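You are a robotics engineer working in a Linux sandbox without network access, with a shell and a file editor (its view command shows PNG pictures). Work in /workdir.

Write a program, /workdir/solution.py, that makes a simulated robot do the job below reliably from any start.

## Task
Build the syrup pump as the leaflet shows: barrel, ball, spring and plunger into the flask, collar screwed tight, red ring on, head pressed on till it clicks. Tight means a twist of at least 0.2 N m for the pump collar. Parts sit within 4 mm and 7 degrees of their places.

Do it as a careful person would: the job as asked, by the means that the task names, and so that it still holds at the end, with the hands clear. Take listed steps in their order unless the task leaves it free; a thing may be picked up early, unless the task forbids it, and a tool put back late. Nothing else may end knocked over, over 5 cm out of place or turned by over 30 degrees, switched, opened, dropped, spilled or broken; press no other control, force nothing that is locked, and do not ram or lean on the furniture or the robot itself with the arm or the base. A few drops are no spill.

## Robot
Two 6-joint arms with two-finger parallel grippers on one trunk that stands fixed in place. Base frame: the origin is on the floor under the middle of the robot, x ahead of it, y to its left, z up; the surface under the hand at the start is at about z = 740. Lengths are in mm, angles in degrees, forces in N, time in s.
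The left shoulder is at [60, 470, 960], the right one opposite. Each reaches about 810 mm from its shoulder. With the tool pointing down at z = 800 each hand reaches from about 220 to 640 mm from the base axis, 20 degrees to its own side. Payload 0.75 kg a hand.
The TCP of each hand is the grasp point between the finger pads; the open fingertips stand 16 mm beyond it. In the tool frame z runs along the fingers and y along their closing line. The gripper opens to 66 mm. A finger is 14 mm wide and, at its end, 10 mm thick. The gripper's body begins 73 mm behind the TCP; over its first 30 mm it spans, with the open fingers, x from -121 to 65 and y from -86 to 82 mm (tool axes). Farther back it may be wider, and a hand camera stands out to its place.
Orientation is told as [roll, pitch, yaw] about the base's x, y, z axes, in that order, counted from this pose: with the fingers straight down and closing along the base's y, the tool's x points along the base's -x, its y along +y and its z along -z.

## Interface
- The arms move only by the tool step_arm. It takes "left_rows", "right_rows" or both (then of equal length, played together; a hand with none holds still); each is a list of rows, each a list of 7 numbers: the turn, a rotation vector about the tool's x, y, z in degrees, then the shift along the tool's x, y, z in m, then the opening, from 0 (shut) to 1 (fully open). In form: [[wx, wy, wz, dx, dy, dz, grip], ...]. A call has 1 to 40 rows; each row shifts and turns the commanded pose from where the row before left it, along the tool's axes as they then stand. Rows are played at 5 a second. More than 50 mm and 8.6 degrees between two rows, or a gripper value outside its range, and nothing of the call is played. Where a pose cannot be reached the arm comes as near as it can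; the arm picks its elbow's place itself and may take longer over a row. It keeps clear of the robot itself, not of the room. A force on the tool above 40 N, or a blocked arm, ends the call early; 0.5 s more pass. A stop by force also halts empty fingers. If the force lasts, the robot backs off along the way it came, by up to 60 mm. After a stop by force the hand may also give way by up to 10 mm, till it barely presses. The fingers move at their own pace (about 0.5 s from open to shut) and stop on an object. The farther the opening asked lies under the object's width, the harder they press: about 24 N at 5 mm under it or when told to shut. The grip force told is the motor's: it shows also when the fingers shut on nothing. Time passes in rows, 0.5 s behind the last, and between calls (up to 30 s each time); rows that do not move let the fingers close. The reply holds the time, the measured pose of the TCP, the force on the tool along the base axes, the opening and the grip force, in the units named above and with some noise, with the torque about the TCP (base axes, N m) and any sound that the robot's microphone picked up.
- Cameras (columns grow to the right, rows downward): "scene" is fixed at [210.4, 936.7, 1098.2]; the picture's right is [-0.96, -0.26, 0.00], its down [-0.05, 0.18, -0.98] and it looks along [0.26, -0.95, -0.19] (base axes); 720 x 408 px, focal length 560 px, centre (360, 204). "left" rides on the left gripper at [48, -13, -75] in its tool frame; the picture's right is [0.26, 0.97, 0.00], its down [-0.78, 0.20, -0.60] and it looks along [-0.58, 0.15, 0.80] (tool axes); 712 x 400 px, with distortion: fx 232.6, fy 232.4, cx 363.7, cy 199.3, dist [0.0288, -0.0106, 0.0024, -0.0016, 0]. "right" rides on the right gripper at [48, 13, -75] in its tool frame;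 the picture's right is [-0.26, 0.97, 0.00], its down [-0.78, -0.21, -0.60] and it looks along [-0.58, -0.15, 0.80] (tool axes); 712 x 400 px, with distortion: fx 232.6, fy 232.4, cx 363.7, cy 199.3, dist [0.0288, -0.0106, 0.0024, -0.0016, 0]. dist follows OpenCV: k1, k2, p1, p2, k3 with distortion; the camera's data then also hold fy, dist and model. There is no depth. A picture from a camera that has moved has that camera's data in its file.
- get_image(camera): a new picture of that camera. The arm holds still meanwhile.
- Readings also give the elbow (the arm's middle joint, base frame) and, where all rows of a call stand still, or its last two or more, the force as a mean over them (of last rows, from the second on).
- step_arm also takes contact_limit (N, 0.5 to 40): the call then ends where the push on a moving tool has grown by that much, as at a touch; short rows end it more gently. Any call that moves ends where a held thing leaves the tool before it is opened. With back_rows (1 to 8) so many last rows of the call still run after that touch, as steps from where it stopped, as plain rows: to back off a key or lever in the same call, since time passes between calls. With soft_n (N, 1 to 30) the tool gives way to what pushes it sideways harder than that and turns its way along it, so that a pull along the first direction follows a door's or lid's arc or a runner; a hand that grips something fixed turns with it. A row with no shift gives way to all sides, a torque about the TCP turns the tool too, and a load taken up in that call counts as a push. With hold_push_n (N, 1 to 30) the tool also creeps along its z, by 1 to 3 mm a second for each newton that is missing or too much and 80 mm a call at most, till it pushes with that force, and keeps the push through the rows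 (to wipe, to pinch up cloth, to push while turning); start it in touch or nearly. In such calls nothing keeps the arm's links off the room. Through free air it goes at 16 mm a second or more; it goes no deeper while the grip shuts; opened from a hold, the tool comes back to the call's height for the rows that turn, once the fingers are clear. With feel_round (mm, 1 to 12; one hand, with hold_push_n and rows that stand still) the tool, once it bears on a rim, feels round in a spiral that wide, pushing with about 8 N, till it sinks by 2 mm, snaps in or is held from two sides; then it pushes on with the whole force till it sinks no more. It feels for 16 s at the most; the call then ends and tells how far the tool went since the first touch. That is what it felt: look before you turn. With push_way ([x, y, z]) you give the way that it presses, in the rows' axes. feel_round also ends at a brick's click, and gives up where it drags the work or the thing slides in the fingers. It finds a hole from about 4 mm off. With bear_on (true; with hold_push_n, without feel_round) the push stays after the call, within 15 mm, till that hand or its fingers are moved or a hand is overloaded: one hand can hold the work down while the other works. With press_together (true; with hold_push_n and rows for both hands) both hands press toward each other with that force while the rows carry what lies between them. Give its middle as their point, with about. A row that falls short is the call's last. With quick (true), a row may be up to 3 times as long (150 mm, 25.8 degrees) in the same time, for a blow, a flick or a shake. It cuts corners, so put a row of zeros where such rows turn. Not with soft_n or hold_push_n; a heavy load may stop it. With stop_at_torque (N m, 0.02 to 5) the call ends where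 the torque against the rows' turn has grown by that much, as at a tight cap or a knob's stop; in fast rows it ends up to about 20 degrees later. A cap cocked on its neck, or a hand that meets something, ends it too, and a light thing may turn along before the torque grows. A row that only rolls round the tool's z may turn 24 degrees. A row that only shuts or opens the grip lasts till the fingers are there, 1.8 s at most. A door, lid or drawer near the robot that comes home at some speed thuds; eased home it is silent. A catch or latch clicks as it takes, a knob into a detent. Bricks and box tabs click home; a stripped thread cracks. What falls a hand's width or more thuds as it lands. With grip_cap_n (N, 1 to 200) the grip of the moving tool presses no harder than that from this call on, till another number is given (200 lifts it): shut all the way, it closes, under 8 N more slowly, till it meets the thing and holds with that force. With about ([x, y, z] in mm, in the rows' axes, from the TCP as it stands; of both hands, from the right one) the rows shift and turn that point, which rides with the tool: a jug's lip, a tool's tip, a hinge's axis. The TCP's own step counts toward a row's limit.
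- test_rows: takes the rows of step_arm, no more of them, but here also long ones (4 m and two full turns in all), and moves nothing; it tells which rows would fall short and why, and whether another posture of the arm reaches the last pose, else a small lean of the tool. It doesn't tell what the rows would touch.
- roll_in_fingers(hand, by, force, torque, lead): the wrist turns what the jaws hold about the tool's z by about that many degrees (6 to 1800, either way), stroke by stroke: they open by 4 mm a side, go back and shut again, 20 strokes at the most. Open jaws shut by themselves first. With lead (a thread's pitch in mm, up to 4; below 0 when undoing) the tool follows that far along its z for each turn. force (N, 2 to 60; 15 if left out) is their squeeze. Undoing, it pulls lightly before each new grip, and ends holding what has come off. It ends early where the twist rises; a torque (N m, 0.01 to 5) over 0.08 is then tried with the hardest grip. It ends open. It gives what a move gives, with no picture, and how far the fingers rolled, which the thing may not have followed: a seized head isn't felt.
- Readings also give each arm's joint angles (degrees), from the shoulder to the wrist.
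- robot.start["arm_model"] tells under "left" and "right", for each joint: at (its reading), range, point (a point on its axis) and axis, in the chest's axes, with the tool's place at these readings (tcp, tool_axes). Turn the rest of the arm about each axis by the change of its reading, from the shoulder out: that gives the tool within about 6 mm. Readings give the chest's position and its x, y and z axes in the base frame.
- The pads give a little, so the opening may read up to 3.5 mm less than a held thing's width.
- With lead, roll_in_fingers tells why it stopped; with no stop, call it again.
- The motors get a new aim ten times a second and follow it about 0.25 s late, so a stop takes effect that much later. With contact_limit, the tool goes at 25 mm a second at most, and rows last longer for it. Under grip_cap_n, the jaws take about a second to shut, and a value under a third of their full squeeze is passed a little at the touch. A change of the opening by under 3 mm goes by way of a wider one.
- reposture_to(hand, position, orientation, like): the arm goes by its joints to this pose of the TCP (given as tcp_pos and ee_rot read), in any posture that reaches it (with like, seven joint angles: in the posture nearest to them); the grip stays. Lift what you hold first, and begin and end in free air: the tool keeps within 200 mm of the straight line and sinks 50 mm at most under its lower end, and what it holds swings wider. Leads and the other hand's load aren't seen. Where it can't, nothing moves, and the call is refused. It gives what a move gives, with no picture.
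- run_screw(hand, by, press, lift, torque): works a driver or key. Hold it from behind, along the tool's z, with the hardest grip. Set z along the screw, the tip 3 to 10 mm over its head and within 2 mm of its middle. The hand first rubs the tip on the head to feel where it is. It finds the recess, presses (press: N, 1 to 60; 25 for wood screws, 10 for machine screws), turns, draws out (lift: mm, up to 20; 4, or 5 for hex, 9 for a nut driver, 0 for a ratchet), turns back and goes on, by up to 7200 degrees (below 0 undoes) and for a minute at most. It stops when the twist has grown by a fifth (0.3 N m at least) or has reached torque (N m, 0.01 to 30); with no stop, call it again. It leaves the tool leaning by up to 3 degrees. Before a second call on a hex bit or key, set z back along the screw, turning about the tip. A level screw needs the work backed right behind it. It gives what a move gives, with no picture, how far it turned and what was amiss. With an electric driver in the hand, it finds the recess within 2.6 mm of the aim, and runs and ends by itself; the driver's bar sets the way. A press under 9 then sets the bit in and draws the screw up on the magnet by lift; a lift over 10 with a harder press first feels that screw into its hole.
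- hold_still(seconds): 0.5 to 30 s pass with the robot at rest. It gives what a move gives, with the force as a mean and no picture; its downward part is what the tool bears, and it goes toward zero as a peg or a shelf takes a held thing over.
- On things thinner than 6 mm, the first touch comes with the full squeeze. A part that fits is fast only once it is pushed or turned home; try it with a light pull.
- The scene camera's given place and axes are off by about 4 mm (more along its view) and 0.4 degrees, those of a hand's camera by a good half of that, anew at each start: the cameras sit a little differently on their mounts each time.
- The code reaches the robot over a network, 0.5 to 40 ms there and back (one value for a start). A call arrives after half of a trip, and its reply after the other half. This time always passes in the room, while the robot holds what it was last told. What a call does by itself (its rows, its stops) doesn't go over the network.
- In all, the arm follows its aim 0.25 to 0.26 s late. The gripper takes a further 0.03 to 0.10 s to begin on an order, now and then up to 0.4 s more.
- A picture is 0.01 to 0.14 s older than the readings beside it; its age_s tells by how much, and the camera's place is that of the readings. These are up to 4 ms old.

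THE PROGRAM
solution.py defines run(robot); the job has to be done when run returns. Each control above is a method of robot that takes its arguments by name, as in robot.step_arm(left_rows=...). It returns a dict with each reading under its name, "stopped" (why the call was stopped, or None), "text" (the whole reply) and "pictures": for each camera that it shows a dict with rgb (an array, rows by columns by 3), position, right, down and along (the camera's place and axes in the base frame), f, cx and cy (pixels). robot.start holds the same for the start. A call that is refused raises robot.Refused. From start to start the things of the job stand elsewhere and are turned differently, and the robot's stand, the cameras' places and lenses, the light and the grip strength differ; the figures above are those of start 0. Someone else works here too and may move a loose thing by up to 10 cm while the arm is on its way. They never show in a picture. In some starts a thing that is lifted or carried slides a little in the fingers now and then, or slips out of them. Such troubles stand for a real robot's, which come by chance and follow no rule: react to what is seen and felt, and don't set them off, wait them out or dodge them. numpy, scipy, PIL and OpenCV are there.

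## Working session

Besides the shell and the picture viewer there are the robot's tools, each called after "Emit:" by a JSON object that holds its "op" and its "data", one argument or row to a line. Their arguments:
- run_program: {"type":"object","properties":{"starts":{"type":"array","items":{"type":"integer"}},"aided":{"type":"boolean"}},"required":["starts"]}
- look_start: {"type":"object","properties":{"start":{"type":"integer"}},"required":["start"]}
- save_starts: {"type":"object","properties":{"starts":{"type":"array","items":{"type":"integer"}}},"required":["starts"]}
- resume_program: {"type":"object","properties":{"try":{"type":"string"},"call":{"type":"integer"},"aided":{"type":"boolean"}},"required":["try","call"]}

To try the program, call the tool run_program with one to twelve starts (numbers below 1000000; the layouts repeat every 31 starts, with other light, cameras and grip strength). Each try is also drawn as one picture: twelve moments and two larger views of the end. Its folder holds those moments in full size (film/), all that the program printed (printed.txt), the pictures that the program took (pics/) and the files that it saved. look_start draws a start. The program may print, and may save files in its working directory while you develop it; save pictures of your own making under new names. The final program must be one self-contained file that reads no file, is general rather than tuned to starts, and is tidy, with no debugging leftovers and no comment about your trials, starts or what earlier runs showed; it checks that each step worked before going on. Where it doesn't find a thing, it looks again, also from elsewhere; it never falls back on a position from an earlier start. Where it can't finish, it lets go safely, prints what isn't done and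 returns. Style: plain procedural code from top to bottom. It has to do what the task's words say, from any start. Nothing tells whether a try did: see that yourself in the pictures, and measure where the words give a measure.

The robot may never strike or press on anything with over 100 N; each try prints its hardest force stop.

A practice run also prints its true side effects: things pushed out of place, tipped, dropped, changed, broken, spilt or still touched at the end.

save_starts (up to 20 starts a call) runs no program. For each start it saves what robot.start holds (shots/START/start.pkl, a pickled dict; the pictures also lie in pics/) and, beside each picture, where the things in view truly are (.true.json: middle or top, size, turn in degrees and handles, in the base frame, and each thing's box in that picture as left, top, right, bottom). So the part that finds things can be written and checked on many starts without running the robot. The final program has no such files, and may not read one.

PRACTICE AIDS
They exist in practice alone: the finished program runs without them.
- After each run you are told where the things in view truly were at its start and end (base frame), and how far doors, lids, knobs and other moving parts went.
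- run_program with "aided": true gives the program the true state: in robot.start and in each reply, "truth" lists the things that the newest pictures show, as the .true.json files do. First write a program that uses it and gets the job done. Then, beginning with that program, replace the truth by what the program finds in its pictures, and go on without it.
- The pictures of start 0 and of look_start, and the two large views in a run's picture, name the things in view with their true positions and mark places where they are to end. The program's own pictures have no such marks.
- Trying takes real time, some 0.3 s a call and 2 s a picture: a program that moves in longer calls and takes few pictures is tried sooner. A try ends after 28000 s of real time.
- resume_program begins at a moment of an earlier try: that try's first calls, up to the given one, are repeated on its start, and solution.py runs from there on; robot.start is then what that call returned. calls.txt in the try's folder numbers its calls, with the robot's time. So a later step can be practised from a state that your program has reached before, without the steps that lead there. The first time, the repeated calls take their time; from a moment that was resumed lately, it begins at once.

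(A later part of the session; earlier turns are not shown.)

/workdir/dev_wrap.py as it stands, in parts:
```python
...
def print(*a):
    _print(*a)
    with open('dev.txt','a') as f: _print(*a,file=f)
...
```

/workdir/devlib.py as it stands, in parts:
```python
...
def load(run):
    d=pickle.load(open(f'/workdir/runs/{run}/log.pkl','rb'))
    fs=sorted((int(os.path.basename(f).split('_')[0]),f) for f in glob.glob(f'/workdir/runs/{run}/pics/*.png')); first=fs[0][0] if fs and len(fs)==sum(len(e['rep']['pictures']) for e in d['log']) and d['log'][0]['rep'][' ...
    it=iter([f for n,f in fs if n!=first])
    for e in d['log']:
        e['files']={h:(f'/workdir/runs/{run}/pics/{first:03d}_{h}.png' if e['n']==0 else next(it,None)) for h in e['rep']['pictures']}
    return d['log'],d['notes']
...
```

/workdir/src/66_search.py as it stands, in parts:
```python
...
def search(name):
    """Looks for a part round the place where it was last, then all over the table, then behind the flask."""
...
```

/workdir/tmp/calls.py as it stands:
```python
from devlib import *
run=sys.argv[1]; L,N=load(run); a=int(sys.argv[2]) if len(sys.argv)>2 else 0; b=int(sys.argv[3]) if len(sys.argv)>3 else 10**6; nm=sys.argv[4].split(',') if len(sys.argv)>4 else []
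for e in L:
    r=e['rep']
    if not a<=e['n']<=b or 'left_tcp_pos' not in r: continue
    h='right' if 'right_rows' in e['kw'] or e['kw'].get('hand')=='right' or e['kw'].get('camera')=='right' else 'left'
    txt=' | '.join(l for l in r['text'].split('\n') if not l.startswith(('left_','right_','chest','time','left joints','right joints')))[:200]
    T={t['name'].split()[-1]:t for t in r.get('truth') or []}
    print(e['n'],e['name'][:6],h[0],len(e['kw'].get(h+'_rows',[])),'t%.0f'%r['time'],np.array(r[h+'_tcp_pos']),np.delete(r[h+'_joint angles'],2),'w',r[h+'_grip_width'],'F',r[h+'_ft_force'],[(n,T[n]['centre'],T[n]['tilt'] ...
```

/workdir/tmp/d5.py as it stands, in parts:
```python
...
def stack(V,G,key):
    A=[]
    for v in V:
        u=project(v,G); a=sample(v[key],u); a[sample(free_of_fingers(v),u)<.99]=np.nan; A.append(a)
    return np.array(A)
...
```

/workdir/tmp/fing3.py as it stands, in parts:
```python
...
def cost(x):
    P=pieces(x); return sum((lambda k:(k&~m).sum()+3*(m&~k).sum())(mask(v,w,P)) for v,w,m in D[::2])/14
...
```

```bash
cd /workdir; cat runs/029_start89/dev.txt | cut -c1-220 | head -150
```

```text
[50 64s] found {'flask': [375.0, 234.0, 815.0], 'ring': [438.0, 97.0, 747.0], 'ball': [399.0, -277.0, 754.0], 'collar': [592.0, -155.0, 758.0], 'head': [371.0, 106.0, 755.0], 'barrel': [545.0, 97.0, 752.0], 'plunger': [5
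[50 64s] == add barrel
the barrel is not where it was
[55 100s] regain
[55 100s] search barrel
[63 115s]   -> [545.83  94.31 752.07] ax[-0.43 -0.9   0.06]
[68 126s] sight barrel moved [-0.88  1.91 -4.75] ax [-0.44 -0.9   0.04] like 0.22
[68 126s] grip left cost 4.4 gap 30.0 pinch (108, 23.5) tilt 10
[77 139s] settle left [-0.05 -0.42 -3.92]
[80 142s] load barrel like 0.36 d [-0.11  0.08 -4.81] lean 87.3>86.5 y 0.1 w 22.5 <err [  6.9 -10.3   0.1] tilt 87/86>
[80 142s] took barrel [('left', 22.5, 33.0)]
[80 142s] put on barrel lean 86 angle 255 end 55
[85 152s] load barrel like 0.50 d [ 0.08 -0.05 -0.62] lean 86.5>86.3 y 0.1 w 22.5 <err [ 8.8 -7.9  0.5] tilt 0/0>
[85 152s] pump True d [ 0.73  0.26 -1.38] like 0.52 
[98 171s] load barrel like 0.35 d [-0.26  0.2   1.62] lean 86.3>85.9 y -0.1 w 22.5 <err [ 9.  -8.3  0.6] tilt 0/0>
[98 171s] let go barrel held at [-0.69 -1.03 39.97] F [-2.4, 0.1, 1.9]
[106 180s] pump True d [0.72 0.31 1.4 ] like 0.49 
[106 180s] on pump barrel True at [ 0.65  0.41 15.41] tilt 0.3 yaw -0.1 like 0.55 <true d[0. 0.] low 15.0 tilt 0 relyaw -132>
the barrel is in place
[106 180s] == add ball
[112 191s] sight ball moved [ 1.63  0.27 -2.68] ax [-0. -0.  1.] like 0.47
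[112 191s] grip right cost 7.2 gap 30.0 pinch (6, 12) tilt 0
[119 201s] load ball like 0.35 d [-1.19 -0.38  0.08] lean -0.3>-0.3 y -0.0 w 10.0 <err [-0.1 -7.4 -2.7] tilt 0/8>
[119 201s] took ball [('right', 10.0, 33.2)]
[119 201s] put down right
[122 211s] load ball like 0.33 d [-0.1  -0.14  0.11] lean 0.0>0.0 y -0.0 w 10.0 <err [ 4.2 -4.4 -1. ] tilt 1/9>
[123 213s] settle left [ 1.36  0.18 -0.01]
[126 217s] let go ball held at [ 0.25  0.68 -0.55] F [3.5, 5.2, 2.3]
[134 232s] sight ball moved [ 1.16 -1.01 -1.04] ax [-0.  0.  1.] like 0.52
[134 232s] grip left cost 2.3 gap 12.6 pinch (6, 12) tilt 0
[142 242s] settle left [-1.06  2.04 -1.22]
[145 244s] load ball like 0.33 d [-0.22  0.63  0.12] lean -0.7>-0.7 y 0.0 w 10.4 <err [ 4.1 -6.1 -1.7] tilt 0/10>
[145 244s] took ball [('left', 10.4, 33.0)]
[145 244s] put on ball lean 0 angle 330 end 153
[150 253s] load ball like 0.53 d [-0.5  -0.21  0.42] lean 0.0>0.0 y -0.0 w 10.4 <err [ 8.8 -6.1 -2.2] tilt 0/11>
[150 253s] pump True d [-1.2   0.76  0.31] like 0.55 
[154 257s] load ball like 0.25 d [5.56 0.31 0.82] lean 0.0>-0.0 y -0.0 w 10.4 <err [ 4.3 -3.1 -2.3] tilt 0/11>
[154 257s] let go ball held at [-4.95  3.09 65.41] F [0.5, -0.4, 1.9]
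[159 264s] bore [1.   0.17]
[159 264s] in bore ball True <true d[-1.  0.] low 86.0 tilt 5 relyaw -74>
the ball is in place
[159 264s] == add spring
[174 287s] sight spring moved [-0.03  3.05 -1.16] ax [ 1.   -0.04  0.  ] like 0.27
[180 301s] sight spring moved [ 0.35 -0.04  0.87] ax [ 1.   -0.04  0.  ] like 0.29
[180 301s] grip right cost 12.9 gap 19.6 pinch (8, 15.2) tilt 15
[187 312s] load spring like 0.39 d [-0.95 -0.01 -0.27] lean -74.3>-74.3 y 0.0 w 14.7 <err [ 0.  -3.5  0.3] tilt 90/90>
[187 312s] took spring [('right', 14.7, 33.2)]
[187 312s] put down right
[189 326s] load spring like 0.34 d [-0.11  0.   -0.04] lean -74.3>-74.3 y 0.0 w 14.7 <err [ 1.9 -6.   2.5] tilt 90/89>
[192 330s] let go spring held at [0.45 0.14 2.51] F [0.2, -2.0, 0.5]
[202 348s] sight spring moved [ 4.13  1.08 -2.33] ax [-0.94  0.34  0.  ] like 0.31
[202 348s] grip left cost 5.2 gap 16.4 pinch (22, 15.2) tilt 0
[205 353s] settle left [ 0.63 -1.24 -0.43]
[209 357s] load spring like 0.43 d [-2.03  0.03 -0.01] lean 89.7>89.7 y -0.0 w 14.0 <err [ 6.9 -7.6 -2. ] tilt 90/90>
[209 357s] took spring [('left', 14.0, 33.2)]
[209 357s] put on spring lean 90 angle 255 end 143
[213 367s] load spring like 0.48 d [1.3  0.08 1.08] lean 89.7>89.7 y -0.0 w 14.0 <err [  8.5 -10.6  -0.4] tilt 0/180>
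[213 367s] pump True d [ 1.24 -0.08  0.86] like 0.57 
the spring did not go on
[220 377s] regain
[220 377s] put on spring lean 90 angle 255 end 143
[225 381s] load spring like 0.51 d [-0.76 -0.11  1.15] lean 89.7>89.7 y -0.0 w 14.0 <err [  7.1 -11.6  -2.1] tilt 0/179>
[225 381s] pump True d [-0.32  0.05 -0.4 ] like 0.58 
[230 388s] load spring like 0.44 d [ 0.07 -0.    0.06] lean 89.7>89.7 y -0.0 w 14.0 <err [  8.7 -11.5  -1.1] tilt 1/180>
the spring did not go on
[231 390s] regain
[231 390s] put on spring lean 90 angle 255 end 143
[235 394s] load spring like 0.52 d [-0.76  0.06  0.14] lean 89.7>89.7 y -0.0 w 14.0 <err [  6.7 -12.1  -2.2] tilt 0/179>
[235 394s] pump True d [ 0.73 -0.2  -0.13] like 0.56 
[242 402s] load spring like 0.42 d [ 0.14 -0.05  1.09] lean 89.7>89.7 y -0.0 w 14.0 <err [  8.  -12.6  -1.7] tilt 1/180>
[242 402s] let go spring held at [ 2.13 -1.21 50.67] F [-0.1, 1.1, 11.4]
[248 412s] bore [0.   0.28]
[250 413s] bore [0.   0.31]
[250 413s] in bore spring False <true d[-3. -5.] low 144.0 tilt 133 relyaw -148>
[254 416s] pump True d [-0.53 -0.48 -0.64] like 0.40 
[254 416s] on pump spring True at [  3.61   2.87 134.15] tilt 0.0 yaw -0.0 like 0.25 <true d[-3. -5.] low 144.0 tilt 133 relyaw -148>
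the spring is not in its place
the spring is not where it was
[268 445s] regain
[268 445s] search spring
[320 520s]   -> [209.34 -77.95 747.61] ax[-0.99  0.15  0.  ]
the spring is not where it was
[326 536s] regain
[327 538s] search spring
[382 628s]   -> [ 205.67 -207.94  747.6 ] ax[-1.   0.1 -0. ]
[387 638s] sight spring moved [  8.01 -13.87   5.6 ] ax [0. 0. 1.] like 0.33
[387 638s] grip right cost 18.1 gap 15.7 pinch (22, 15.2) tilt 20
the spring is not where it was
[393 654s] regain
[394 656s] search spring
[447 741s]   -> [209.14 -79.93 747.61] ax[ 1.  0. -0.]
the spring is not where it was
[453 758s] regain
[454 760s] search spring
[509 850s]   -> [ 206.21 -204.35  747.61] ax[-0.99  0.16  0.  ]
[514 863s] sight spring moved [-1.06  2.93 -3.02] ax [ 1.   -0.02 -0.01] like 0.26
[514 863s] grip right cost 20.9 gap 14.3 pinch (22, 15.2) tilt 35
the fingers missed the spring
[521 873s] regain
[529 882s] sight spring moved [  7.65 -13.97   4.23] ax [ 0. -0.  1.] like 0.32
[529 882s] grip right cost 18.1 gap 12.9 pinch (22, 15.2) tilt 35
the fingers missed the spring
[535 894s] regain
the spring is not where it was
[542 911s] regain
[542 911s] search spring
[595 996s]   -> [ 206.13 -207.91  747.61] ax[-0.98  0.19  0.  ]
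the spring is not where it was
[601 1009s] regain
[602 1011s] search spring
[655 1094s]   -> [ 205.79 -202.44  747.61] ax[-0.99  0.14  0.  ]
[661 1105s] sight spring moved [-0.28  3.11 -2.88] ax [-1.    0.09  0.  ] like 0.26
[661 1105s] grip right cost 21.0 gap 13.3 pinch (8, 15.2) tilt 35
[669 1116s] settle left [-2.32 -1.42 -4.43]
something is in the way of the right hand
[669 1116s] regain
[676 1124s] sight spring moved [ 8.89 -0.02 10.25] ax [-0.  0.  1.] like 0.29
[676 1124s] grip right cost 18.1 gap 14.8 pinch (22, 15.2) tilt 35
the fingers missed the spring
[683 1139s] regain
the spring is not where it was
[690 1157s] regain
Not done: spring, plunger, collar, ring, head, because the spring could not be put on
[690 1157s] regain
[693 1166s] END cpu 207
```

```bash
cd /workdir; ./py tmp/calls.py 029_start92 60 78 barrel | cut -c1-330; cat runs/029_start92/printed.txt | tail -30; ls runs/029_start92/film 2>/dev/null; sed -n 60,80p runs/029_start92/calls.txt
```

```text
60 step_a l 2 t116 [461.3 100.2 758.7] [  46.3   49.4   72.   -12.5   52.9 -112.8] w 6.7 F [-0.7, 0.8, 1.8] [('barrel', [487.0, 111.0, 752.0], 86)] 
61 step_a l 6 t117 [462.4  99.4 781.9] [  46.3   46.9   71.8  -12.2   55.1 -113.2] w 6.7 F [3.6, -2.6, -3.4] [('barrel', [487.0, 110.0, 775.0], 86)] 
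63 repost l 0 t120 [462.3  99.  782.6] [  46.3   46.8   71.8  -12.1   55.1 -113.2] w 6.7 F [1.5, -2.6, -1.0] [('barrel', [487.0, 109.0, 776.0], 86)] 
64 step_a l 22 t126 [328.3  22.1 780.8] [59.9 52.8 59.9 -2.1 75.9  1.8] w 6.7 F [-2.8, 5.5, 0.9] [('barrel', [316.0, 48.0, 775.0], 87)] 
66 step_a l 5 t128 [326.3  24.  760.9] [59.9 53.9 61.9 -2.1 72.5  1.4] w 6.7 F [0.5, -1.4, 1.8] [('barrel', [315.0, 51.0, 755.0], 87)] 
67 step_a l 1 t129 [327.5  23.3 759.7] [59.9 54.  61.9 -2.3 72.   1.4] w 6.7 F [-2.0, 2.3, 0.8] [('barrel', [316.0, 50.0, 753.0], 88)] 
68 step_a l 1 t130 [326.9  23.4 762.4] [59.9 53.7 61.9 -2.2 72.4  1.4] w 6.7 F [0.0, -0.2, -2.2] [('barrel', [315.0, 50.0, 756.0], 88)] 
69 step_a l 8 t132 [327.8  21.3 756.8] [59.9 54.6 61.2 -2.2 71.9  1.7] w 6.7 F [-4.0, 7.5, 4.0] [('barrel', [316.0, 48.0, 751.0], 88)] 
70 step_a l 1 t132 [327.7  21.2 756.8] [60.  54.6 61.2 -2.2 71.9  1.7] w 6.7 F [1.9, -2.1, 0.8] [('barrel', [316.0, 48.0, 751.0], 88)] 
71 step_a l 2 t134 [329.   22.  756.8] [59.8 54.4 61.6 -2.2 71.4  1.7] w 19.8 F [2.9, -5.9, 0.2] [('barrel', [431.0, -159.0, 27.0], 97)] heard: thud, thud
72 step_a l 8 t136 [330.2  20.7 794.2] [59.8 50.6 61.4 -2.3 74.9  1.7] w 19.7 F [2.3, -4.5, -2.5] [('barrel', [560.0, -199.0, 12.0], 86)] 
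73 step_a l 2 t139 [330.8  20.6 795.6] [59.8 50.4 61.3 -2.4 75.   1.7] w 65.2 F [2.0, -3.5, -2.3] [('barrel', [560.0, -199.0, 12.0], 86)] 
74 step_a l 5 t141 [262.3  58.9 807.3] [64.5 32.5 93.  -1.9 53.9  6.2] w 65.2 F [3.0, -5.4, -2.7] [('barrel', [560.0, -199.0, 12.0], 86)] 
76 step_a l 5 t142 [330.3  95.7 808. ] [54.9 33.  91.8 -2.1 54.6 -3.1] w 65.2 F [-4.1, 3.9, 0.9] [('barrel', [560.0, -199.0, 12.0], 86)] 
78 step_a l 2 t145 [330.8  95.2 808. ] [54.9 33.1 91.7 -2.1 54.7 -3.2] w 65.2 F [-2.8, 2.4, 1.0] [('barrel', [560.0, -199.0, 12.0], 86)] 
the barrel is not where it was
Not done: barrel, ball, spring, plunger, collar, ring, head, because the barrel is not to be found
60 115.6 s step_arm
61 117.3 s step_arm
62 117.3 s get_image
63 120.2 s reposture_to
64 125.9 s step_arm
65 126.0 s get_image
66 128.2 s step_arm
67 128.9 s step_arm
68 129.6 s step_arm
69 131.7 s step_arm
70 132.4 s step_arm
71 133.7 s step_arm
72 135.8 s step_arm
73 138.6 s step_arm
74 140.6 s step_arm
75 140.6 s get_image
76 142.2 s step_arm
77 142.2 s get_image
78 144.9 s step_arm
79 150.4 s step_arm
80 150.4 s get_image
```

```bash
cd /workdir; ./py tmp/calls.py 029_start89 209 250 spring,flask,barrel | cut -c1-330
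```

```text
210 step_a l 29 t365 [374.4 210.4 998.1] [ 10.4  23.5 114.3  87.5  95.8  42.3] w 14.0 F [-2.0, -0.5, 1.7] [('spring', [367.0, 199.0, 988.0], 179), ('flask', [367.0, 241.0, 815.0], 0), ('barrel', [367.0, 241.0, 824.0], 0)] 
212 step_a l 5 t367 [387.9 262.6 950.1] [  2.3  31.4 112.8  80.4  99.9  34.5] w 14.0 F [-3.8, -1.0, 1.9] [('spring', [380.0, 252.0, 938.0], 180), ('flask', [367.0, 241.0, 815.0], 0), ('barrel', [367.0, 241.0, 824.0], 0)] 
214 step_a l 3 t368 [376.7 254.6 935.9] [  3.6  32.5 115.1  80.9  98.6  31.3] w 14.0 F [0.9, 0.3, 1.7] [('spring', [368.0, 244.0, 924.0], 180), ('flask', [367.0, 241.0, 815.0], 0), ('barrel', [367.0, 241.0, 824.0], 0)] 
215 step_a l 4 t370 [375.7 254.7 925.5] [  3.6  34.3 115.2  80.9  98.5  29.8] w 14.0 F [-2.6, -0.5, 2.8] [('spring', [367.0, 244.0, 913.0], 179), ('flask', [367.0, 241.0, 815.0], 0), ('barrel', [367.0, 241.0, 824.0], 0)] 
216 step_a l 1 t371 [377.1 255.1 924.2] [  3.5  34.4 115.2  81.1  98.3  29.4] w 14.0 F [-1.5, -0.3, 2.2] [('spring', [368.0, 244.0, 912.0], 179), ('flask', [367.0, 241.0, 815.0], 0), ('barrel', [367.0, 241.0, 824.0], 0)] 
217 step_a l 1 t371 [376.7 255.2 924.7] [  3.5  34.4 115.2  81.   98.4  29.4] w 14.0 F [0.7, -0.7, -3.8] [('spring', [368.0, 245.0, 913.0], 180), ('flask', [367.0, 241.0, 815.0], 0), ('barrel', [367.0, 241.0, 824.0], 0)] 
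218 step_a l 7 t373 [377.7 255.4 919.7] [  3.5  35.8 114.5  81.   99.   28.3] w 14.0 F [-4.6, 1.6, 10.8] [('spring', [369.0, 245.0, 907.0], 180), ('flask', [367.0, 241.0, 815.0], 0), ('barrel', [367.0, 241.0, 824.0], 0)] 
219 step_a l 6 t375 [377.6 255.5 919.7] [  3.5  36.1 114.4  81.2  99.5  27.7] w 14.0 F [-1.2, 1.2, 13.1] [('spring', [369.0, 245.0, 907.0], 180), ('flask', [367.0, 241.0, 815.0], 0), ('barrel', [367.0, 241.0, 824.0], 0)] 
220 step_a l 6 t377 [377.  255.4 936.1] [  3.5  33.2 115.1  81.6  99.6  30. ] w 14.0 F [3.3, -0.1, -3.9] [('spring', [368.0, 245.0, 924.0], 180), ('flask', [367.0, 241.0, 815.0], 0), ('barrel', [367.0, 241.0, 824.0], 0)] 
221 repost l 0 t378 [376.9 255.4 936.3] [  3.5  33.2 115.1  81.6  99.6  30. ] w 14.0 F [-1.0, -0.9, -0.3] [('spring', [368.0, 245.0, 925.0], 180), ('flask', [367.0, 241.0, 815.0], 0), ('barrel', [367.0, 241.0, 824.0], 0)] 
222 step_a l 6 t380 [396.5 296.3 998.5] [ -2.6  25.5 110.3  78.  104.6  42.2] w 14.0 F [-0.6, -0.2, -2.9] [('spring', [389.0, 286.0, 988.0], 179), ('flask', [367.0, 241.0, 815.0], 0), ('barrel', [367.0, 241.0, 824.0], 0)] 
224 step_a l 6 t381 [376.  210.9 998.8] [ 10.3  23.4 113.8  87.   95.6  41.9] w 14.0 F [4.7, 0.5, -2.5] [('spring', [369.0, 200.0, 989.0], 179), ('flask', [367.0, 241.0, 815.0], 0), ('barrel', [367.0, 241.0, 824.0], 0)] 
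226 step_a l 6 t384 [375.2 256.5 935.6] [  3.3  32.4 115.7  80.8  98.6  30.8] w 14.0 F [1.8, -1.2, 1.5] [('spring', [367.0, 246.0, 923.0], 179), ('flask', [367.0, 241.0, 815.0], 0), ('barrel', [367.0, 241.0, 824.0], 0)] 
227 step_a l 4 t385 [377.1 256.5 925.7] [  3.3  34.4 115.   80.8  98.7  29.4] w 14.0 F [-3.2, 0.0, 1.7] [('spring', [368.0, 246.0, 913.0], 179), ('flask', [367.0, 241.0, 815.0], 0), ('barrel', [367.0, 241.0, 824.0], 0)] 
228 step_a l 8 t387 [377.5 256.6 919.5] [  3.3  35.9 114.5  80.9  99.2  27.9] w 14.0 F [-4.4, 0.9, 10.5] [('spring', [368.0, 246.0, 907.0], 180), ('flask', [367.0, 241.0, 815.0], 0), ('barrel', [367.0, 241.0, 824.0], 0)] 
229 step_a l 3 t388 [377.4 256.7 919.7] [  3.3  36.  114.5  80.9  99.4  27.6] w 14.0 F [0.0, 1.4, 10.5] [('spring', [368.0, 246.0, 907.0], 180), ('flask', [367.0, 241.0, 815.0], 0), ('barrel', [367.0, 241.0, 824.0], 0)] 
231 step_a l 6 t390 [376.8 256.8 935.6] [  3.3  33.2 115.1  81.2  99.6  29.8] w 14.0 F [3.6, -0.4, -3.4] [('spring', [368.0, 246.0, 924.0], 180), ('flask', [367.0, 241.0, 815.0], 0), ('barrel', [368.0, 241.0, 824.0], 0)] 
232 step_a l 6 t392 [397.6 296.9 998.9] [ -2.7  25.6 109.9  78.  104.9  42.5] w 14.0 F [-0.4, -0.9, -3.4] [('spring', [391.0, 286.0, 989.0], 179), ('flask', [367.0, 241.0, 815.0], 0), ('barrel', [368.0, 241.0, 824.0], 0)] 
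234 step_a l 6 t394 [375.7 212.6 998.5] [ 10.   23.4 113.8  86.8  95.7  41.9] w 14.0 F [4.9, 0.3, -2.6] [('spring', [369.0, 202.0, 988.0], 179), ('flask', [367.0, 241.0, 815.0], 0), ('barrel', [368.0, 241.0, 824.0], 0)] 
236 step_a l 6 t396 [377.1 256.5 936. ] [  3.3  32.6 115.1  80.9  99.   31.2] w 14.0 F [1.1, -1.1, 2.3] [('spring', [368.0, 246.0, 924.0], 179), ('flask', [367.0, 241.0, 815.0], 0), ('barrel', [368.0, 241.0, 824.0], 0)] 
237 step_a l 4 t397 [380.5 256.7 926.3] [  3.2  34.5 114.2  80.7  98.7  30.1] w 14.0 F [-2.7, -0.3, 3.0] [('spring', [372.0, 246.0, 914.0], 179), ('flask', [367.0, 241.0, 815.0], 0), ('barrel', [368.0, 241.0, 824.0], 0)] 
238 step_a l 1 t398 [380.  257.2 926.5] [  3.1  34.6 114.2  80.6  98.9  29.7] w 14.0 F [-2.2, 0.1, 1.2] [('spring', [371.0, 247.0, 914.0], 179), ('flask', [367.0, 241.0, 815.0], 0), ('barrel', [368.0, 241.0, 824.0], 0)] 
239 step_a l 1 t399 [379.5 257.1 926.3] [  3.3  34.6 114.2  80.5  98.9  29.6] w 14.0 F [-1.9, 0.6, 0.6] [('spring', [371.0, 246.0, 914.0], 179), ('flask', [367.0, 241.0, 815.0], 0), ('barrel', [368.0, 241.0, 824.0], 0)] 
240 step_a l 8 t401 [380.  256.6 919.6] [  3.2  35.9 114.1  81.   98.9  28.5] w 14.0 F [-4.4, 1.3, 7.9] [('spring', [371.0, 246.0, 907.0], 179), ('flask', [367.0, 241.0, 815.0], 0), ('barrel', [368.0, 241.0, 824.0], 0)] 
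241 step_a l 3 t402 [379.9 256.8 919.7] [  3.2  36.  114.2  81.1  99.1  28. ] w 14.0 F [-0.1, 1.1, 11.4] [('spring', [371.0, 246.0, 907.0], 180), ('flask', [367.0, 241.0, 815.0], 0), ('barrel', [368.0, 241.0, 824.0], 0)] 
243 step_a l 2 t403 [378.5 256.7 912.5] [  3.2  36.6 114.3  80.6  98.3  28. ] w 27.1 F [1.8, 0.7, 1.3] [('spring', [364.0, 236.0, 899.0], 133), ('flask', [367.0, 241.0, 815.0], 0), ('barrel', [368.0, 241.0, 824.0], 0)] 
244 step_a l 8 t405 [378.  256.5 946.6] [  3.2  30.9 115.4  81.2  98.9  32.7] w 27.1 F [3.1, -1.0, -3.4] [('spring', [364.0, 236.0, 899.0], 133), ('flask', [367.0, 241.0, 815.0], 0), ('barrel', [368.0, 241.0, 824.0], 0)] 
245 step_a l 2 t406 [377.8 256.5 947.7] [  3.2  30.6 115.4  81.2  98.9  32.9] w 65.9 F [4.2, -0.6, -3.6] [('spring', [364.0, 236.0, 899.0], 133), ('flask', [367.0, 241.0, 815.0], 0), ('barrel', [368.0, 241.0, 824.0], 0)] 
246 repost l 0 t407 [377.8 256.5 947.9] [  3.2  30.6 115.4  81.2  98.9  32.9] w 65.9 F [0.3, -0.8, -1.1] [('spring', [364.0, 236.0, 899.0], 133), ('flask', [367.0, 241.0, 815.0], 0), ('barrel', [368.0, 241.0, 824.0], 0)] 
247 step_a l 19 t412 [394.4 249.1 941.9] [32.8 27.5 76.9  1.3 99.6  2.7] w 65.9 F [0.2, 0.2, -3.1] [('spring', [364.0, 236.0, 899.0], 133), ('flask', [367.0, 241.0, 815.0], 0), ('barrel', [368.0, 241.0, 824.0], 0)] 
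249 step_a l 3 t413 [395.4 248.5 965.8] [ 32.8  26.5  73.7   1.3 103.6   2.6] w 65.9 F [0.3, 0.6, -2.7] [('spring', [364.0, 236.0, 899.0], 133), ('flask', [367.0, 241.0, 815.0], 0), ('barrel', [368.0, 241.0, 824.0], 0)] 
```

```bash
cd /workdir; cat > solution.py <<'E'
def run(robot):
    def say(tag, r):
        t=[t for t in r.get('truth') or [] if t['name'].endswith('barrel')]
        print(tag, r['time'], r['left_tcp_pos'], r['left_grip_width'], r['left_gripper_force'], r['left_ft_force'], r.get('heard'), t)
    say('start', robot.start)
    say('pic', robot.get_image(camera='left'))
    say('pic', robot.get_image(camera='scene'))
    for cap in (10, 4, 1.5):
        say('cap%s'%cap, robot.step_arm(left_rows=[[0,0,0,0,0,0,0]]*2, grip_cap_n=cap))
    say('pic', robot.get_image(camera='left'))
    for w in (11, 15, 20):
        say('w%s'%w, robot.step_arm(left_rows=[[0,0,0,0,0,0,w/66]]*2))
    say('pic', robot.get_image(camera='left'))
E
grep -c "did not go on" runs/02[89]*/dev.txt | grep -v ":0"; grep -h "did not go on" runs/02[6789]*/dev.txt | sort | uniq -c
```

```text
runs/029_start89/dev.txt:2
      2 the spring did not go on
```

Emit:
{"op": "resume_program", "data": {
  "try": "029_start92",
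  "call": 70,
  "aided": true
}}

```text
start 92: the program crashed; ended at 132 s after 1 calls; force stops 0; side effects: pump barrel is still touched; picture: runs/030_start92/film.png
truly, at the start (base frame, mm): syrup flask middle [513.0, 212.0, 815.0], turned 180.0 degrees; pump barrel middle [485.0, 113.0, 752.0], turned 108.0 degrees; valve ball middle [495.0, -84.0, 754.0], turned 9.0 degrees; pump spring middle [465.0, -185.0, 763.0], turned -40.0 degrees; pump plunger middle [630.0, -80.0, 785.0], turned -90.0 degrees; portion ring middle [592.0, 222.0, 746.0], turned -125.0 degrees; pump collar middle [514.0, -9.0, 758.0], turned 108.0 degrees; pump head middle [491.0, -266.0, 754.0], turned 86.0 degrees; pump parts board middle [525.0, -85.0, 766.0], turned -90.0 degrees
truly, at the end (base frame, mm): syrup flask middle [513.0, 212.0, 815.0], turned 180.0 degrees; pump barrel middle [316.0, 48.0, 751.0], turned -148.0 degrees; valve ball middle [495.0, -84.0, 754.0], turned 9.0 degrees; pump spring middle [465.0, -185.0, 763.0], turned -40.0 degrees; pump plunger middle [630.0, -80.0, 785.0], turned -90.0 degrees; portion ring middle [592.0, 222.0, 746.0], turned -125.0 degrees; pump collar middle [514.0, -9.0, 758.0], turned 108.0 degrees; pump head middle [491.0, -266.0, 754.0], turned 86.0 degrees; pump parts board middle [525.0, -85.0, 766.0], turned -90.0 degrees
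start 132.3 [327.1, 21.8, 757.4] 6.9 25.2 [0.5, -0.5, -0.2] None [{'name': 'pump barrel', 'centre': [316.0, 48.0, 751.0], 'size': [32.0, 32.0, 138.0], 'yaw': -148.0, 'tilt': 88, 'foot_top_z': [726.0, 776.0]}]
Traceback (most recent call last):
  File "solution.py", line 6, in run
    say('pic', robot.get_image(camera='left'))
    ~~~^^^^^^^^^^^^^^^^^^^^^^^^^^^^^^^^^^^^^^^
  File "solution.py", line 4, in say
    print(tag, r['time'], r['left_tcp_pos'], r['left_grip_width'], r['left_gripper_force'], r['left_ft_force'], r.get('heard'), t)
               ~^^^^^^^^
KeyError: 'time'
```

```bash
cd /workdir; sed -i "s/print(tag, r\['time'\].*/print(tag, [r.get(k) for k in ('time','left_tcp_pos','left_grip_width','left_gripper_force','left_ft_force','heard')], [(u['centre'],u['tilt']) for u in t])/" solution.py; cat solution.py
```

```text
def run(robot):
    def say(tag, r):
        t=[t for t in r.get('truth') or [] if t['name'].endswith('barrel')]
        print(tag, [r.get(k) for k in ('time','left_tcp_pos','left_grip_width','left_gripper_force','left_ft_force','heard')], [(u['centre'],u['tilt']) for u in t])
    say('start', robot.start)
    say('pic', robot.get_image(camera='left'))
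    say('pic', robot.get_image(camera='scene'))
    for cap in (10, 4, 1.5):
        say('cap%s'%cap, robot.step_arm(left_rows=[[0,0,0,0,0,0,0]]*2, grip_cap_n=cap))
    say('pic', robot.get_image(camera='left'))
    for w in (11, 15, 20):
        say('w%s'%w, robot.step_arm(left_rows=[[0,0,0,0,0,0,w/66]]*2))
    say('pic', robot.get_image(camera='left'))
```

Emit:
{"op": "resume_program", "data": {
  "try": "029_start92",
  "call": 70,
  "aided": true
}}

```text
start 92: the program ran to its end; ended at 139 s after 10 calls; force stops 0; side effects: pump barrel on the floor; picture: runs/031_start92/film.png
truly, at the start (base frame, mm): syrup flask middle [513.0, 212.0, 815.0], turned 180.0 degrees; pump barrel middle [485.0, 113.0, 752.0], turned 108.0 degrees; valve ball middle [495.0, -84.0, 754.0], turned 9.0 degrees; pump spring middle [465.0, -185.0, 763.0], turned -40.0 degrees; pump plunger middle [630.0, -80.0, 785.0], turned -90.0 degrees; portion ring middle [592.0, 222.0, 746.0], turned -125.0 degrees; pump collar middle [514.0, -9.0, 758.0], turned 108.0 degrees; pump head middle [491.0, -266.0, 754.0], turned 86.0 degrees; pump parts board middle [525.0, -85.0, 766.0], turned -90.0 degrees
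truly, at the end (base frame, mm): syrup flask middle [513.0, 212.0, 815.0], turned 180.0 degrees; valve ball middle [495.0, -84.0, 754.0], turned 9.0 degrees; pump spring middle [465.0, -185.0, 763.0], turned -40.0 degrees; pump plunger middle [630.0, -80.0, 785.0], turned -90.0 degrees; portion ring middle [592.0, 222.0, 746.0], turned -125.0 degrees; pump collar middle [514.0, -9.0, 758.0], turned 108.0 degrees; pump head middle [491.0, -266.0, 754.0], turned 86.0 degrees; pump parts board middle [525.0, -85.0, 766.0], turned -90.0 degrees
start [132.3, [327.1, 21.8, 757.4], 6.9, 25.2, [0.5, -0.5, -0.2], None] [([316.0, 48.0, 751.0], 88)]
pic [None, None, None, None, None, None] [([316.0, 48.0, 751.0], 88)]
pic [None, None, None, None, None, None] [([316.0, 48.0, 751.0], 88)]
cap10 [133.7, [326.8, 22.1, 757.3], 7.4, 11.0, [-0.6, 3.1, -0.1], None] [([315.0, 49.0, 751.0], 88)]
cap4 [134.6, [326.9, 22.0, 757.4], 7.5, 5.8, [-0.7, -0.1, -0.5], None] [([315.0, 48.0, 751.0], 88)]
cap1.5 [135.6, [327.2, 21.4, 757.2], 7.6, 3.2, [2.9, -5.7, -0.2], None] [([316.0, 48.0, 751.0], 88)]
pic [None, None, None, None, None, None] [([316.0, 48.0, 751.0], 88)]
w11 [137.0, [327.0, 21.9, 757.7], 9.8, 0.1, [-0.4, 0.4, -1.0], 'thud, thud, thud, thud'] [([525.0, -163.0, 14.0], 82)]
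w15 [138.1, [327.0, 22.0, 757.2], 14.8, 0.0, [-0.7, -0.6, -1.1], None] [([462.0, -217.0, 12.0], 86)]
w20 [139.0, [327.4, 22.2, 757.3], 19.7, 0.0, [-0.4, -0.5, -1.6], None] [([470.0, -212.0, 12.0], 86)]
pic [None, None, None, None, None, None] [([470.0, -212.0, 12.0], 86)]
```

```bash
cd /workdir; ls runs/031_start92 runs/031_start92/pics runs/031_start92/film; python3 - <<'E'
import cv2,glob,numpy as np
fs=sorted(glob.glob('runs/031_start92/pics/*.png')); print(fs)
ims=[cv2.resize(cv2.imread(f),(712,400)) for f in fs[-4:]]
cv2.imwrite('tmp/a.png',np.vstack([np.hstack(ims[:2]),np.hstack(ims[2:4])]))
E
```

```text
runs/031_start92:
calls.txt
film
film.png
pics
printed.txt
solution.py

runs/031_start92/film:
00_132s.png
01_132s.png
02_132s.png
03_132s.png
04_132s.png
05_132s.png
06_132s.png
07_132s.png
08_132s.png
09_139s.png
10_139s.png
11_139s.png

runs/031_start92/pics:
087_left.json
087_left.png
088_scene.json
088_scene.png
092_left.json
092_left.png
096_left.json
096_left.png
['runs/031_start92/pics/087_left.png', 'runs/031_start92/pics/088_scene.png', 'runs/031_start92/pics/092_left.png', 'runs/031_start92/pics/096_left.png']
```

View /workdir/tmp/a.png

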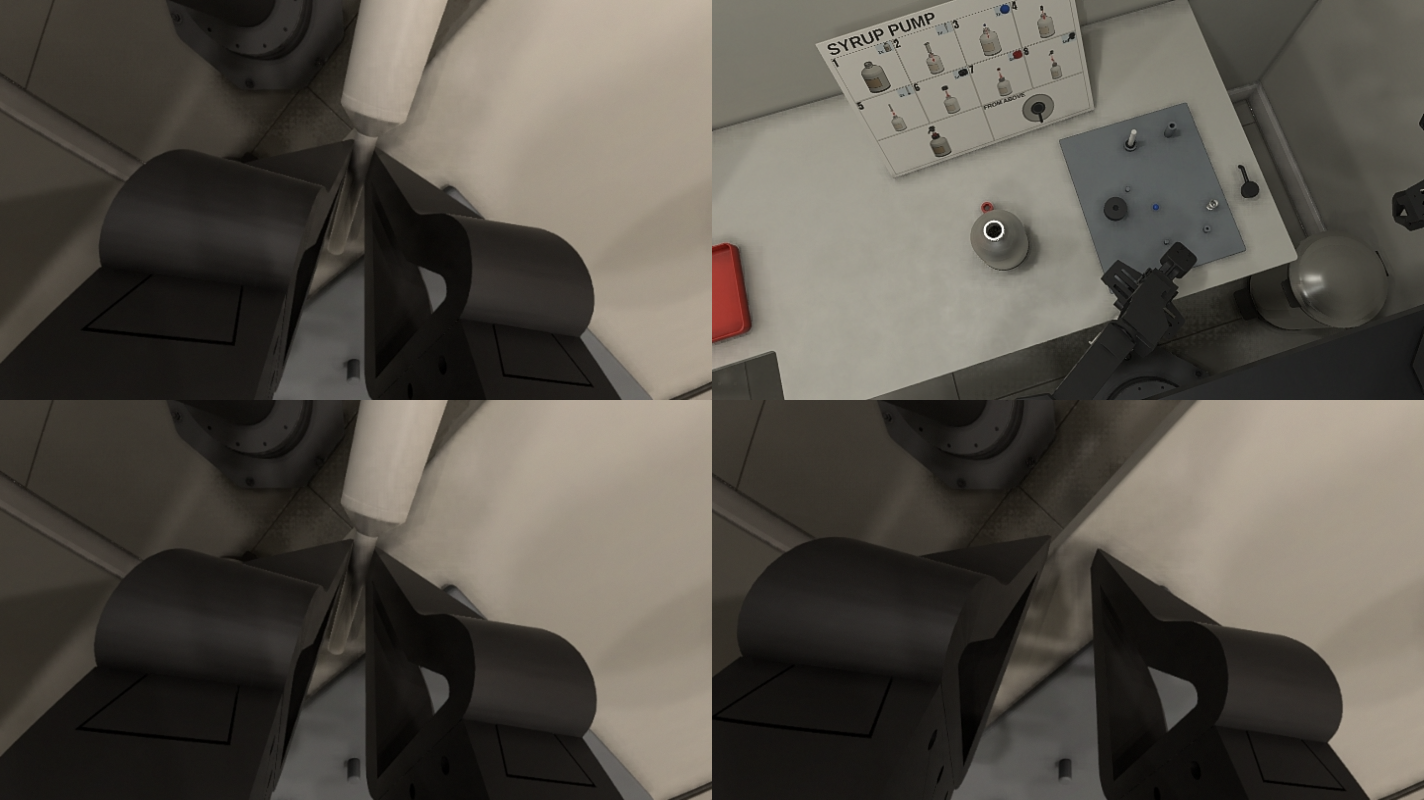

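```bash
cd /workdir; ls; ls shots 2>/dev/null | head -50; ls shots/0 shots/0/pics 2>/dev/null; ls tmp/ds | head -70; grep -n "TABLE_FRONT\|STAND_FRONT\|BOTH_REACH\|SEARCH_" src/*.py
```

```text
__pycache__
build.sh
dev_wrap.py
devlib.py
exp
mont.py
pics
py
runs
sheet.py
shots
solution.py
src
start0
tmp
0
1
10
11
12
13
14
15
16
17
18
19
2
20
21
22
23
24
25
26
27
28
29
3
30
4
5
6
7
8
9
shots/0:
pics
start.pkl

shots/0/pics:
000_left.json
000_left.png
000_left.true.json
000_right.json
000_right.png
000_right.true.json
000_scene.json
000_scene.png
000_scene.true.json
31.pkl
32.pkl
33.pkl
34.pkl
35.pkl
36.pkl
37.pkl
38.pkl
39.pkl
40.pkl
41.pkl
42.pkl
43.pkl
44.pkl
45.pkl
46.pkl
47.pkl
48.pkl
49.pkl
50.pkl
51.pkl
52.pkl
53.pkl
54.pkl
55.pkl
56.pkl
57.pkl
58.pkl
59.pkl
60.pkl
61.pkl
found31.pkl
found32.pkl
found33.pkl
found34.pkl
found35.pkl
found36.pkl
found37.pkl
found38.pkl
found39.pkl
found40.pkl
found41.pkl
found42.pkl
found43.pkl
found44.pkl
found45.pkl
found46.pkl
found47.pkl
found48.pkl
found49.pkl
found50.pkl
found51.pkl
found52.pkl
found53.pkl
found54.pkl
found55.pkl
found56.pkl
found57.pkl
found58.pkl
found59.pkl
found60.pkl
found61.pkl
src/50_room.py:8:STAND_FRONT, STAND_TOP, TABLE_FRONT = 190.0, 850.0, 220.0
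src/50_room.py:101:    stand = np.maximum(points[:, 0] - STAND_FRONT, points[:, 2] - STAND_TOP)
src/60_grasp.py:26:BOTH_REACH = np.array([345.0, 20.0, 0.0])
src/60_grasp.py:225:            push = free and swept[:, 0].min() > TABLE_FRONT + 20 and push_from(name, way, length)
src/60_grasp.py:236:    spots = BOTH_REACH + shifts_within((105, 165, 0), 15) + [30, 0, 0]
src/60_grasp.py:239:    costs = np.linalg.norm((spots - BOTH_REACH)[:, :2], axis=1) / 50 + np.maximum(75 - room, 0) / 12
src/65_find.py:5:SEARCH_CENTRE, SEARCH_REACH = np.array([485.0, -10.0, 0.0]), np.array([275.0, 440.0, 0.0])
src/66_search.py:72:            STATE["leaflet"], flask = find_leaflet(views), find_flask(views, SEARCH_CENTRE, SEARCH_REACH)
src/66_search.py:79:        pose = find_part(name, views, SEARCH_CENTRE, SEARCH_REACH)
src/66_search.py:95:            views, centre, reach = survey(where), SEARCH_CENTRE, SEARCH_REACH + [30, 60, 0]
src/66_search.py:191:        place = find_flask(survey(offset), SEARCH_CENTRE, SEARCH_REACH)
```

```bash
cd /workdir; cat > tmp/tops.py <<'E'
import pickle,cv2,numpy as np,json
ims=[]
xs=np.arange(1000,100,-4.);ys=np.arange(800,-700,-4.)
G=np.stack(np.meshgrid(xs,ys,[740.],indexing='ij'),-1)[:,:,0]
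for s in range(31):
    p=pickle.load(open(f'/workdir/shots/{s}/start.pkl','rb'))['pictures']['scene']
    d=G-np.array(p['position']); z=d@np.array(p['along']); u=p['f']*(d@np.array(p['right']))/np.maximum(z,1)+p['cx']; v=p['f']*(d@np.array(p['down']))/np.maximum(z,1)+p['cy']
    im=cv2.remap(np.array(p['rgb']),u.astype('f4'),v.astype('f4'),1)
    im=np.ascontiguousarray((255*(im/255.)**.7).astype('u1')[...,::-1])
    for x in (220,320): cv2.line(im,(0,int((1000-x)/4)),(20,int((1000-x)/4)),(0,0,255)); cv2.line(im,(195,int((1000-x)/4)),(205,int((1000-x)/4)),(0,0,255))
    cv2.putText(im,str(s),(3,14),0,.5,(0,255,255),1); ims.append(im)
ims.append(0*im)
cv2.imwrite('/workdir/tmp/a.png',np.vstack([np.hstack(ims[k:k+4]) for k in range(0,16,4)]))
cv2.imwrite('/workdir/tmp/b.png',np.vstack([np.hstack(ims[k:k+4]) for k in range(16,32,4)]))
E
python3 tmp/tops.py
```

```text
(no output)
```

View /workdir/tmp/a.png

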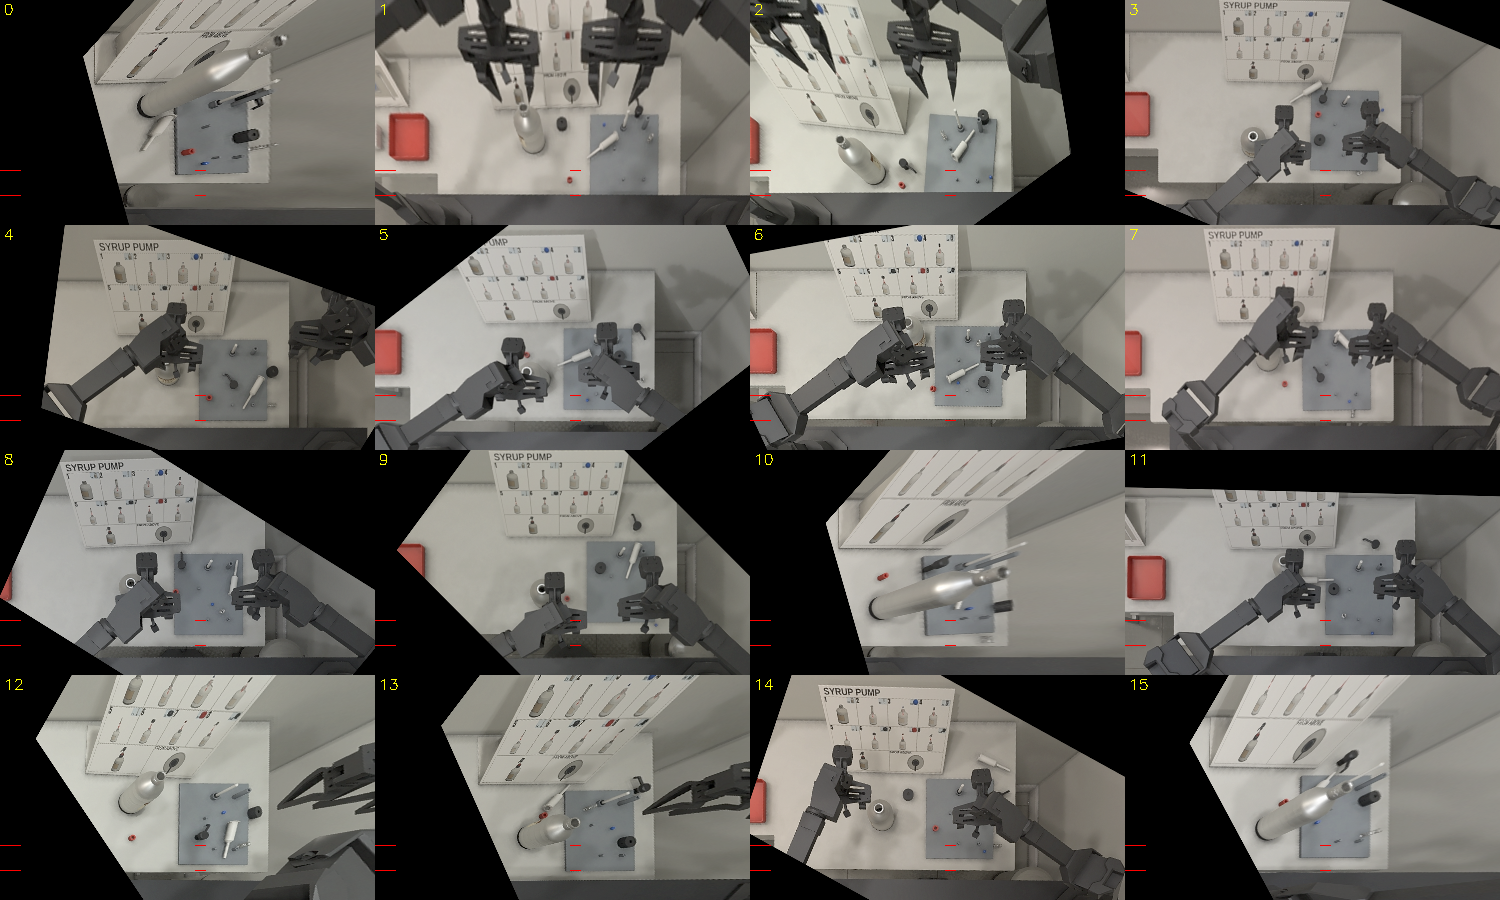

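View /workdir/tmp/b.png

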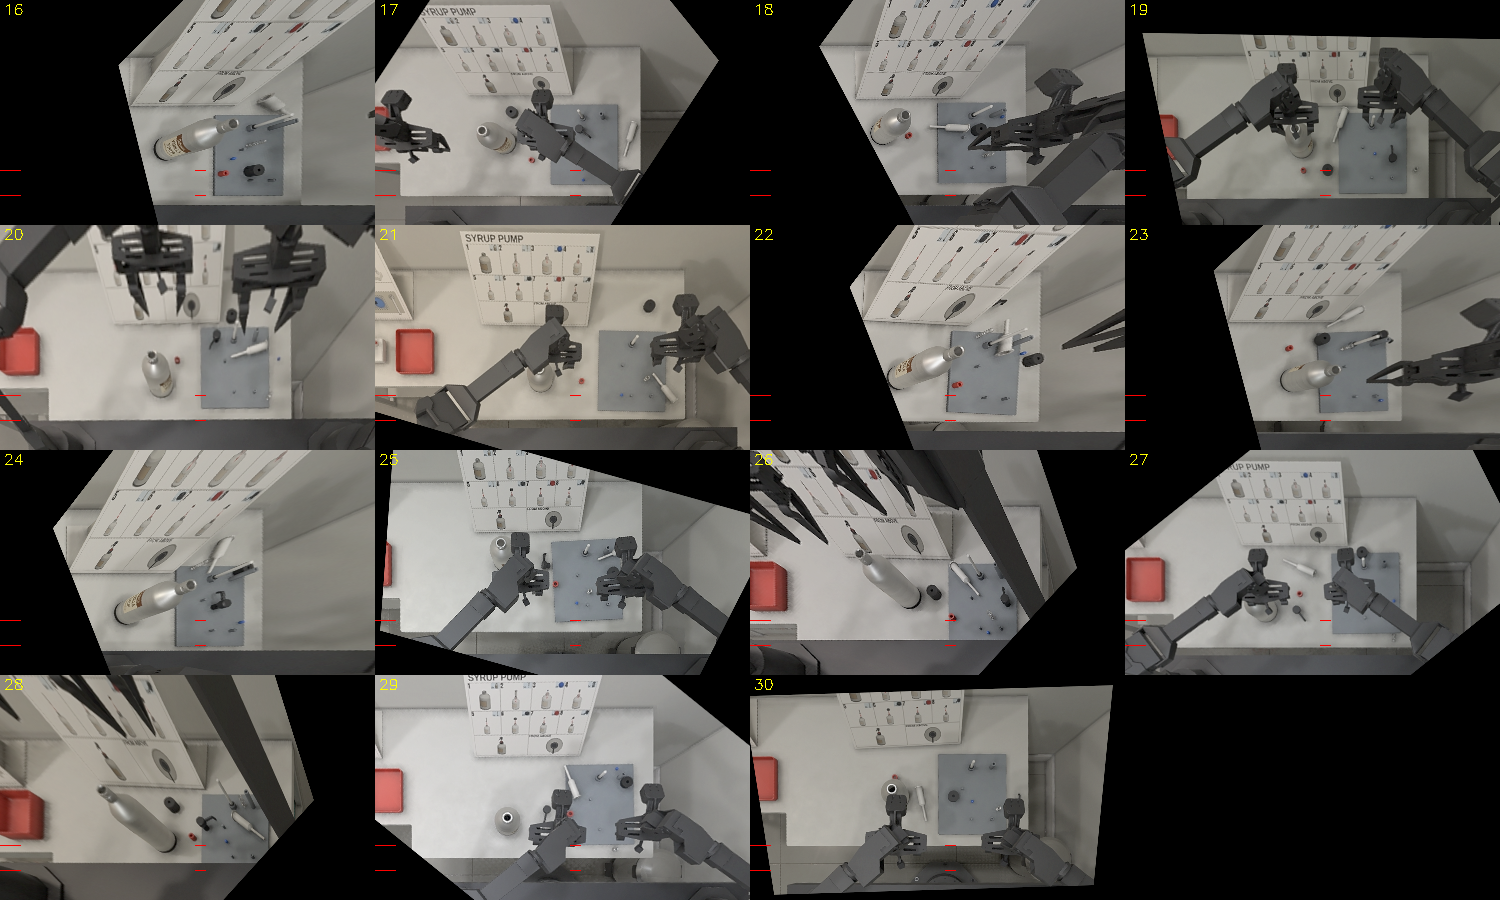

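```bash
cd /workdir; cat > tmp/zstat.py <<'E'
import re,glob,numpy as np
rows={}
num=r'\[\s*(-?[\d.]+)\s+(-?[\d.]+)\s+(-?[\d.]+)\s*\]'
for f in sorted(glob.glob('/workdir/runs/02[6-9]*/dev.txt')):
    last=None
    for l in open(f):
        m=re.search(r'sight (\w+) moved '+num+r'.*like ([\d.-]+)',l)
        if m: last=(m[1],float(m[4]),float(m[5]))
        m=re.search(r'grip (\w+) cost.*tilt (\d+)',l)
        if m: hand=m[1]; tilt=int(m[2])
        m=re.search(r'load (\w+) like ([\d.-]+) d '+num+r'.*<err '+num,l)
        if m and last and last[0]==m[1]:
            rows.setdefault(m[1],[]).append((last[1],float(m[8]),float(m[5]),last[2],hand=='left',tilt)); last=None
for n,r in rows.items():
    r=np.array(r); print(n,len(r),'viewz %.1f+-%.1f'%(r[:,0].mean(),r[:,0].std()),'errz %.1f+-%.1f'%(r[:,1].mean(),r[:,1].std()),'load dz %.1f+-%.1f'%(r[:,2].mean(),r[:,2].std()),'slope %.2f'%np.polyfit(r[:,0],r[:,1],1)[0],'corr %.2f'%np.corrcoef(r[:,0],r[:,1])[0,1], 'diff %.1f+-%.1f'%((r[:,0]-r[:,1]).mean(),(r[:,0]-r[:,1]).std()))
    print('   ',' '.join('%.1f/%.1f'%tuple(x[:2]) for x in r[np.argsort(r[:,0])]))
E
python3 tmp/zstat.py
```

```text
barrel 15 viewz 0.3+-1.7 errz 1.0+-1.1 load dz -0.8+-1.2 slope 0.45 corr 0.69 diff -0.7+-1.2
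    -4.8/0.1 -0.8/-0.0 -0.7/-0.0 -0.2/-0.1 -0.0/0.2 0.0/0.4 0.1/1.4 0.6/0.9 0.6/0.6 0.6/0.3 0.7/2.2 1.5/2.1 1.9/1.1 2.4/3.1 2.8/3.3
ball 13 viewz -0.7+-1.2 errz -1.6+-1.5 load dz -0.2+-0.4 slope 0.98 corr 0.78 diff 0.9+-0.9
    -2.7/-2.7 -2.1/-5.0 -1.7/-2.6 -1.4/-2.2 -1.0/-1.7 -1.0/-1.1 -1.0/-2.0 -0.7/-0.3 -0.6/-1.6 0.2/-2.0 0.3/-1.4 1.0/1.4 1.9/0.5
spring 15 viewz -0.5+-1.1 errz -0.8+-1.2 load dz -0.1+-0.5 slope 0.79 corr 0.72 diff 0.3+-0.9
    -2.3/-1.9 -2.3/-2.0 -1.2/-1.3 -1.1/-2.3 -1.1/-1.5 -1.0/-1.1 -0.9/-0.3 -0.9/-1.5 -0.2/-1.6 -0.2/-0.5 0.3/-0.0 0.5/0.1 0.9/0.3 1.1/2.5 1.1/-1.2
plunger 9 viewz 0.2+-1.4 errz -0.1+-1.5 load dz 0.4+-1.0 slope 1.06 corr 0.97 diff 0.2+-0.4
    -1.9/-2.1 -1.5/-1.4 -0.5/-0.5 -0.1/-0.5 0.0/-0.2 0.3/-0.6 0.6/0.1 1.3/1.0 3.0/3.4
collar 14 viewz 0.9+-1.2 errz 0.9+-1.0 load dz -0.7+-0.6 slope 0.79 corr 0.90 diff -0.0+-0.5
    -1.0/-0.4 -0.8/-0.3 -0.6/0.1 -0.2/0.0 0.0/-0.3 0.8/1.0 0.8/0.8 1.2/1.4 1.5/1.6 1.5/0.1 1.8/1.2 2.4/2.8 2.5/2.2 2.6/2.5
ring 8 viewz -0.1+-0.9 errz 0.0+-1.2 load dz -0.7+-0.5 slope 1.07 corr 0.87 diff -0.1+-0.6
    -1.7/-2.3 -0.9/-0.5 -0.8/-0.3 -0.7/-0.0 0.4/-0.1 0.7/0.5 1.0/0.7 1.0/2.1
head 10 viewz -0.3+-1.4 errz 0.4+-1.4 load dz 0.0+-1.4 slope 0.71 corr 0.71 diff -0.7+-1.1
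    -2.7/1.1 -1.9/-1.8 -1.3/-1.2 -0.8/-0.3 -0.3/-0.3 -0.2/0.2 -0.1/0.3 0.1/1.3 1.3/1.3 2.6/3.5
```

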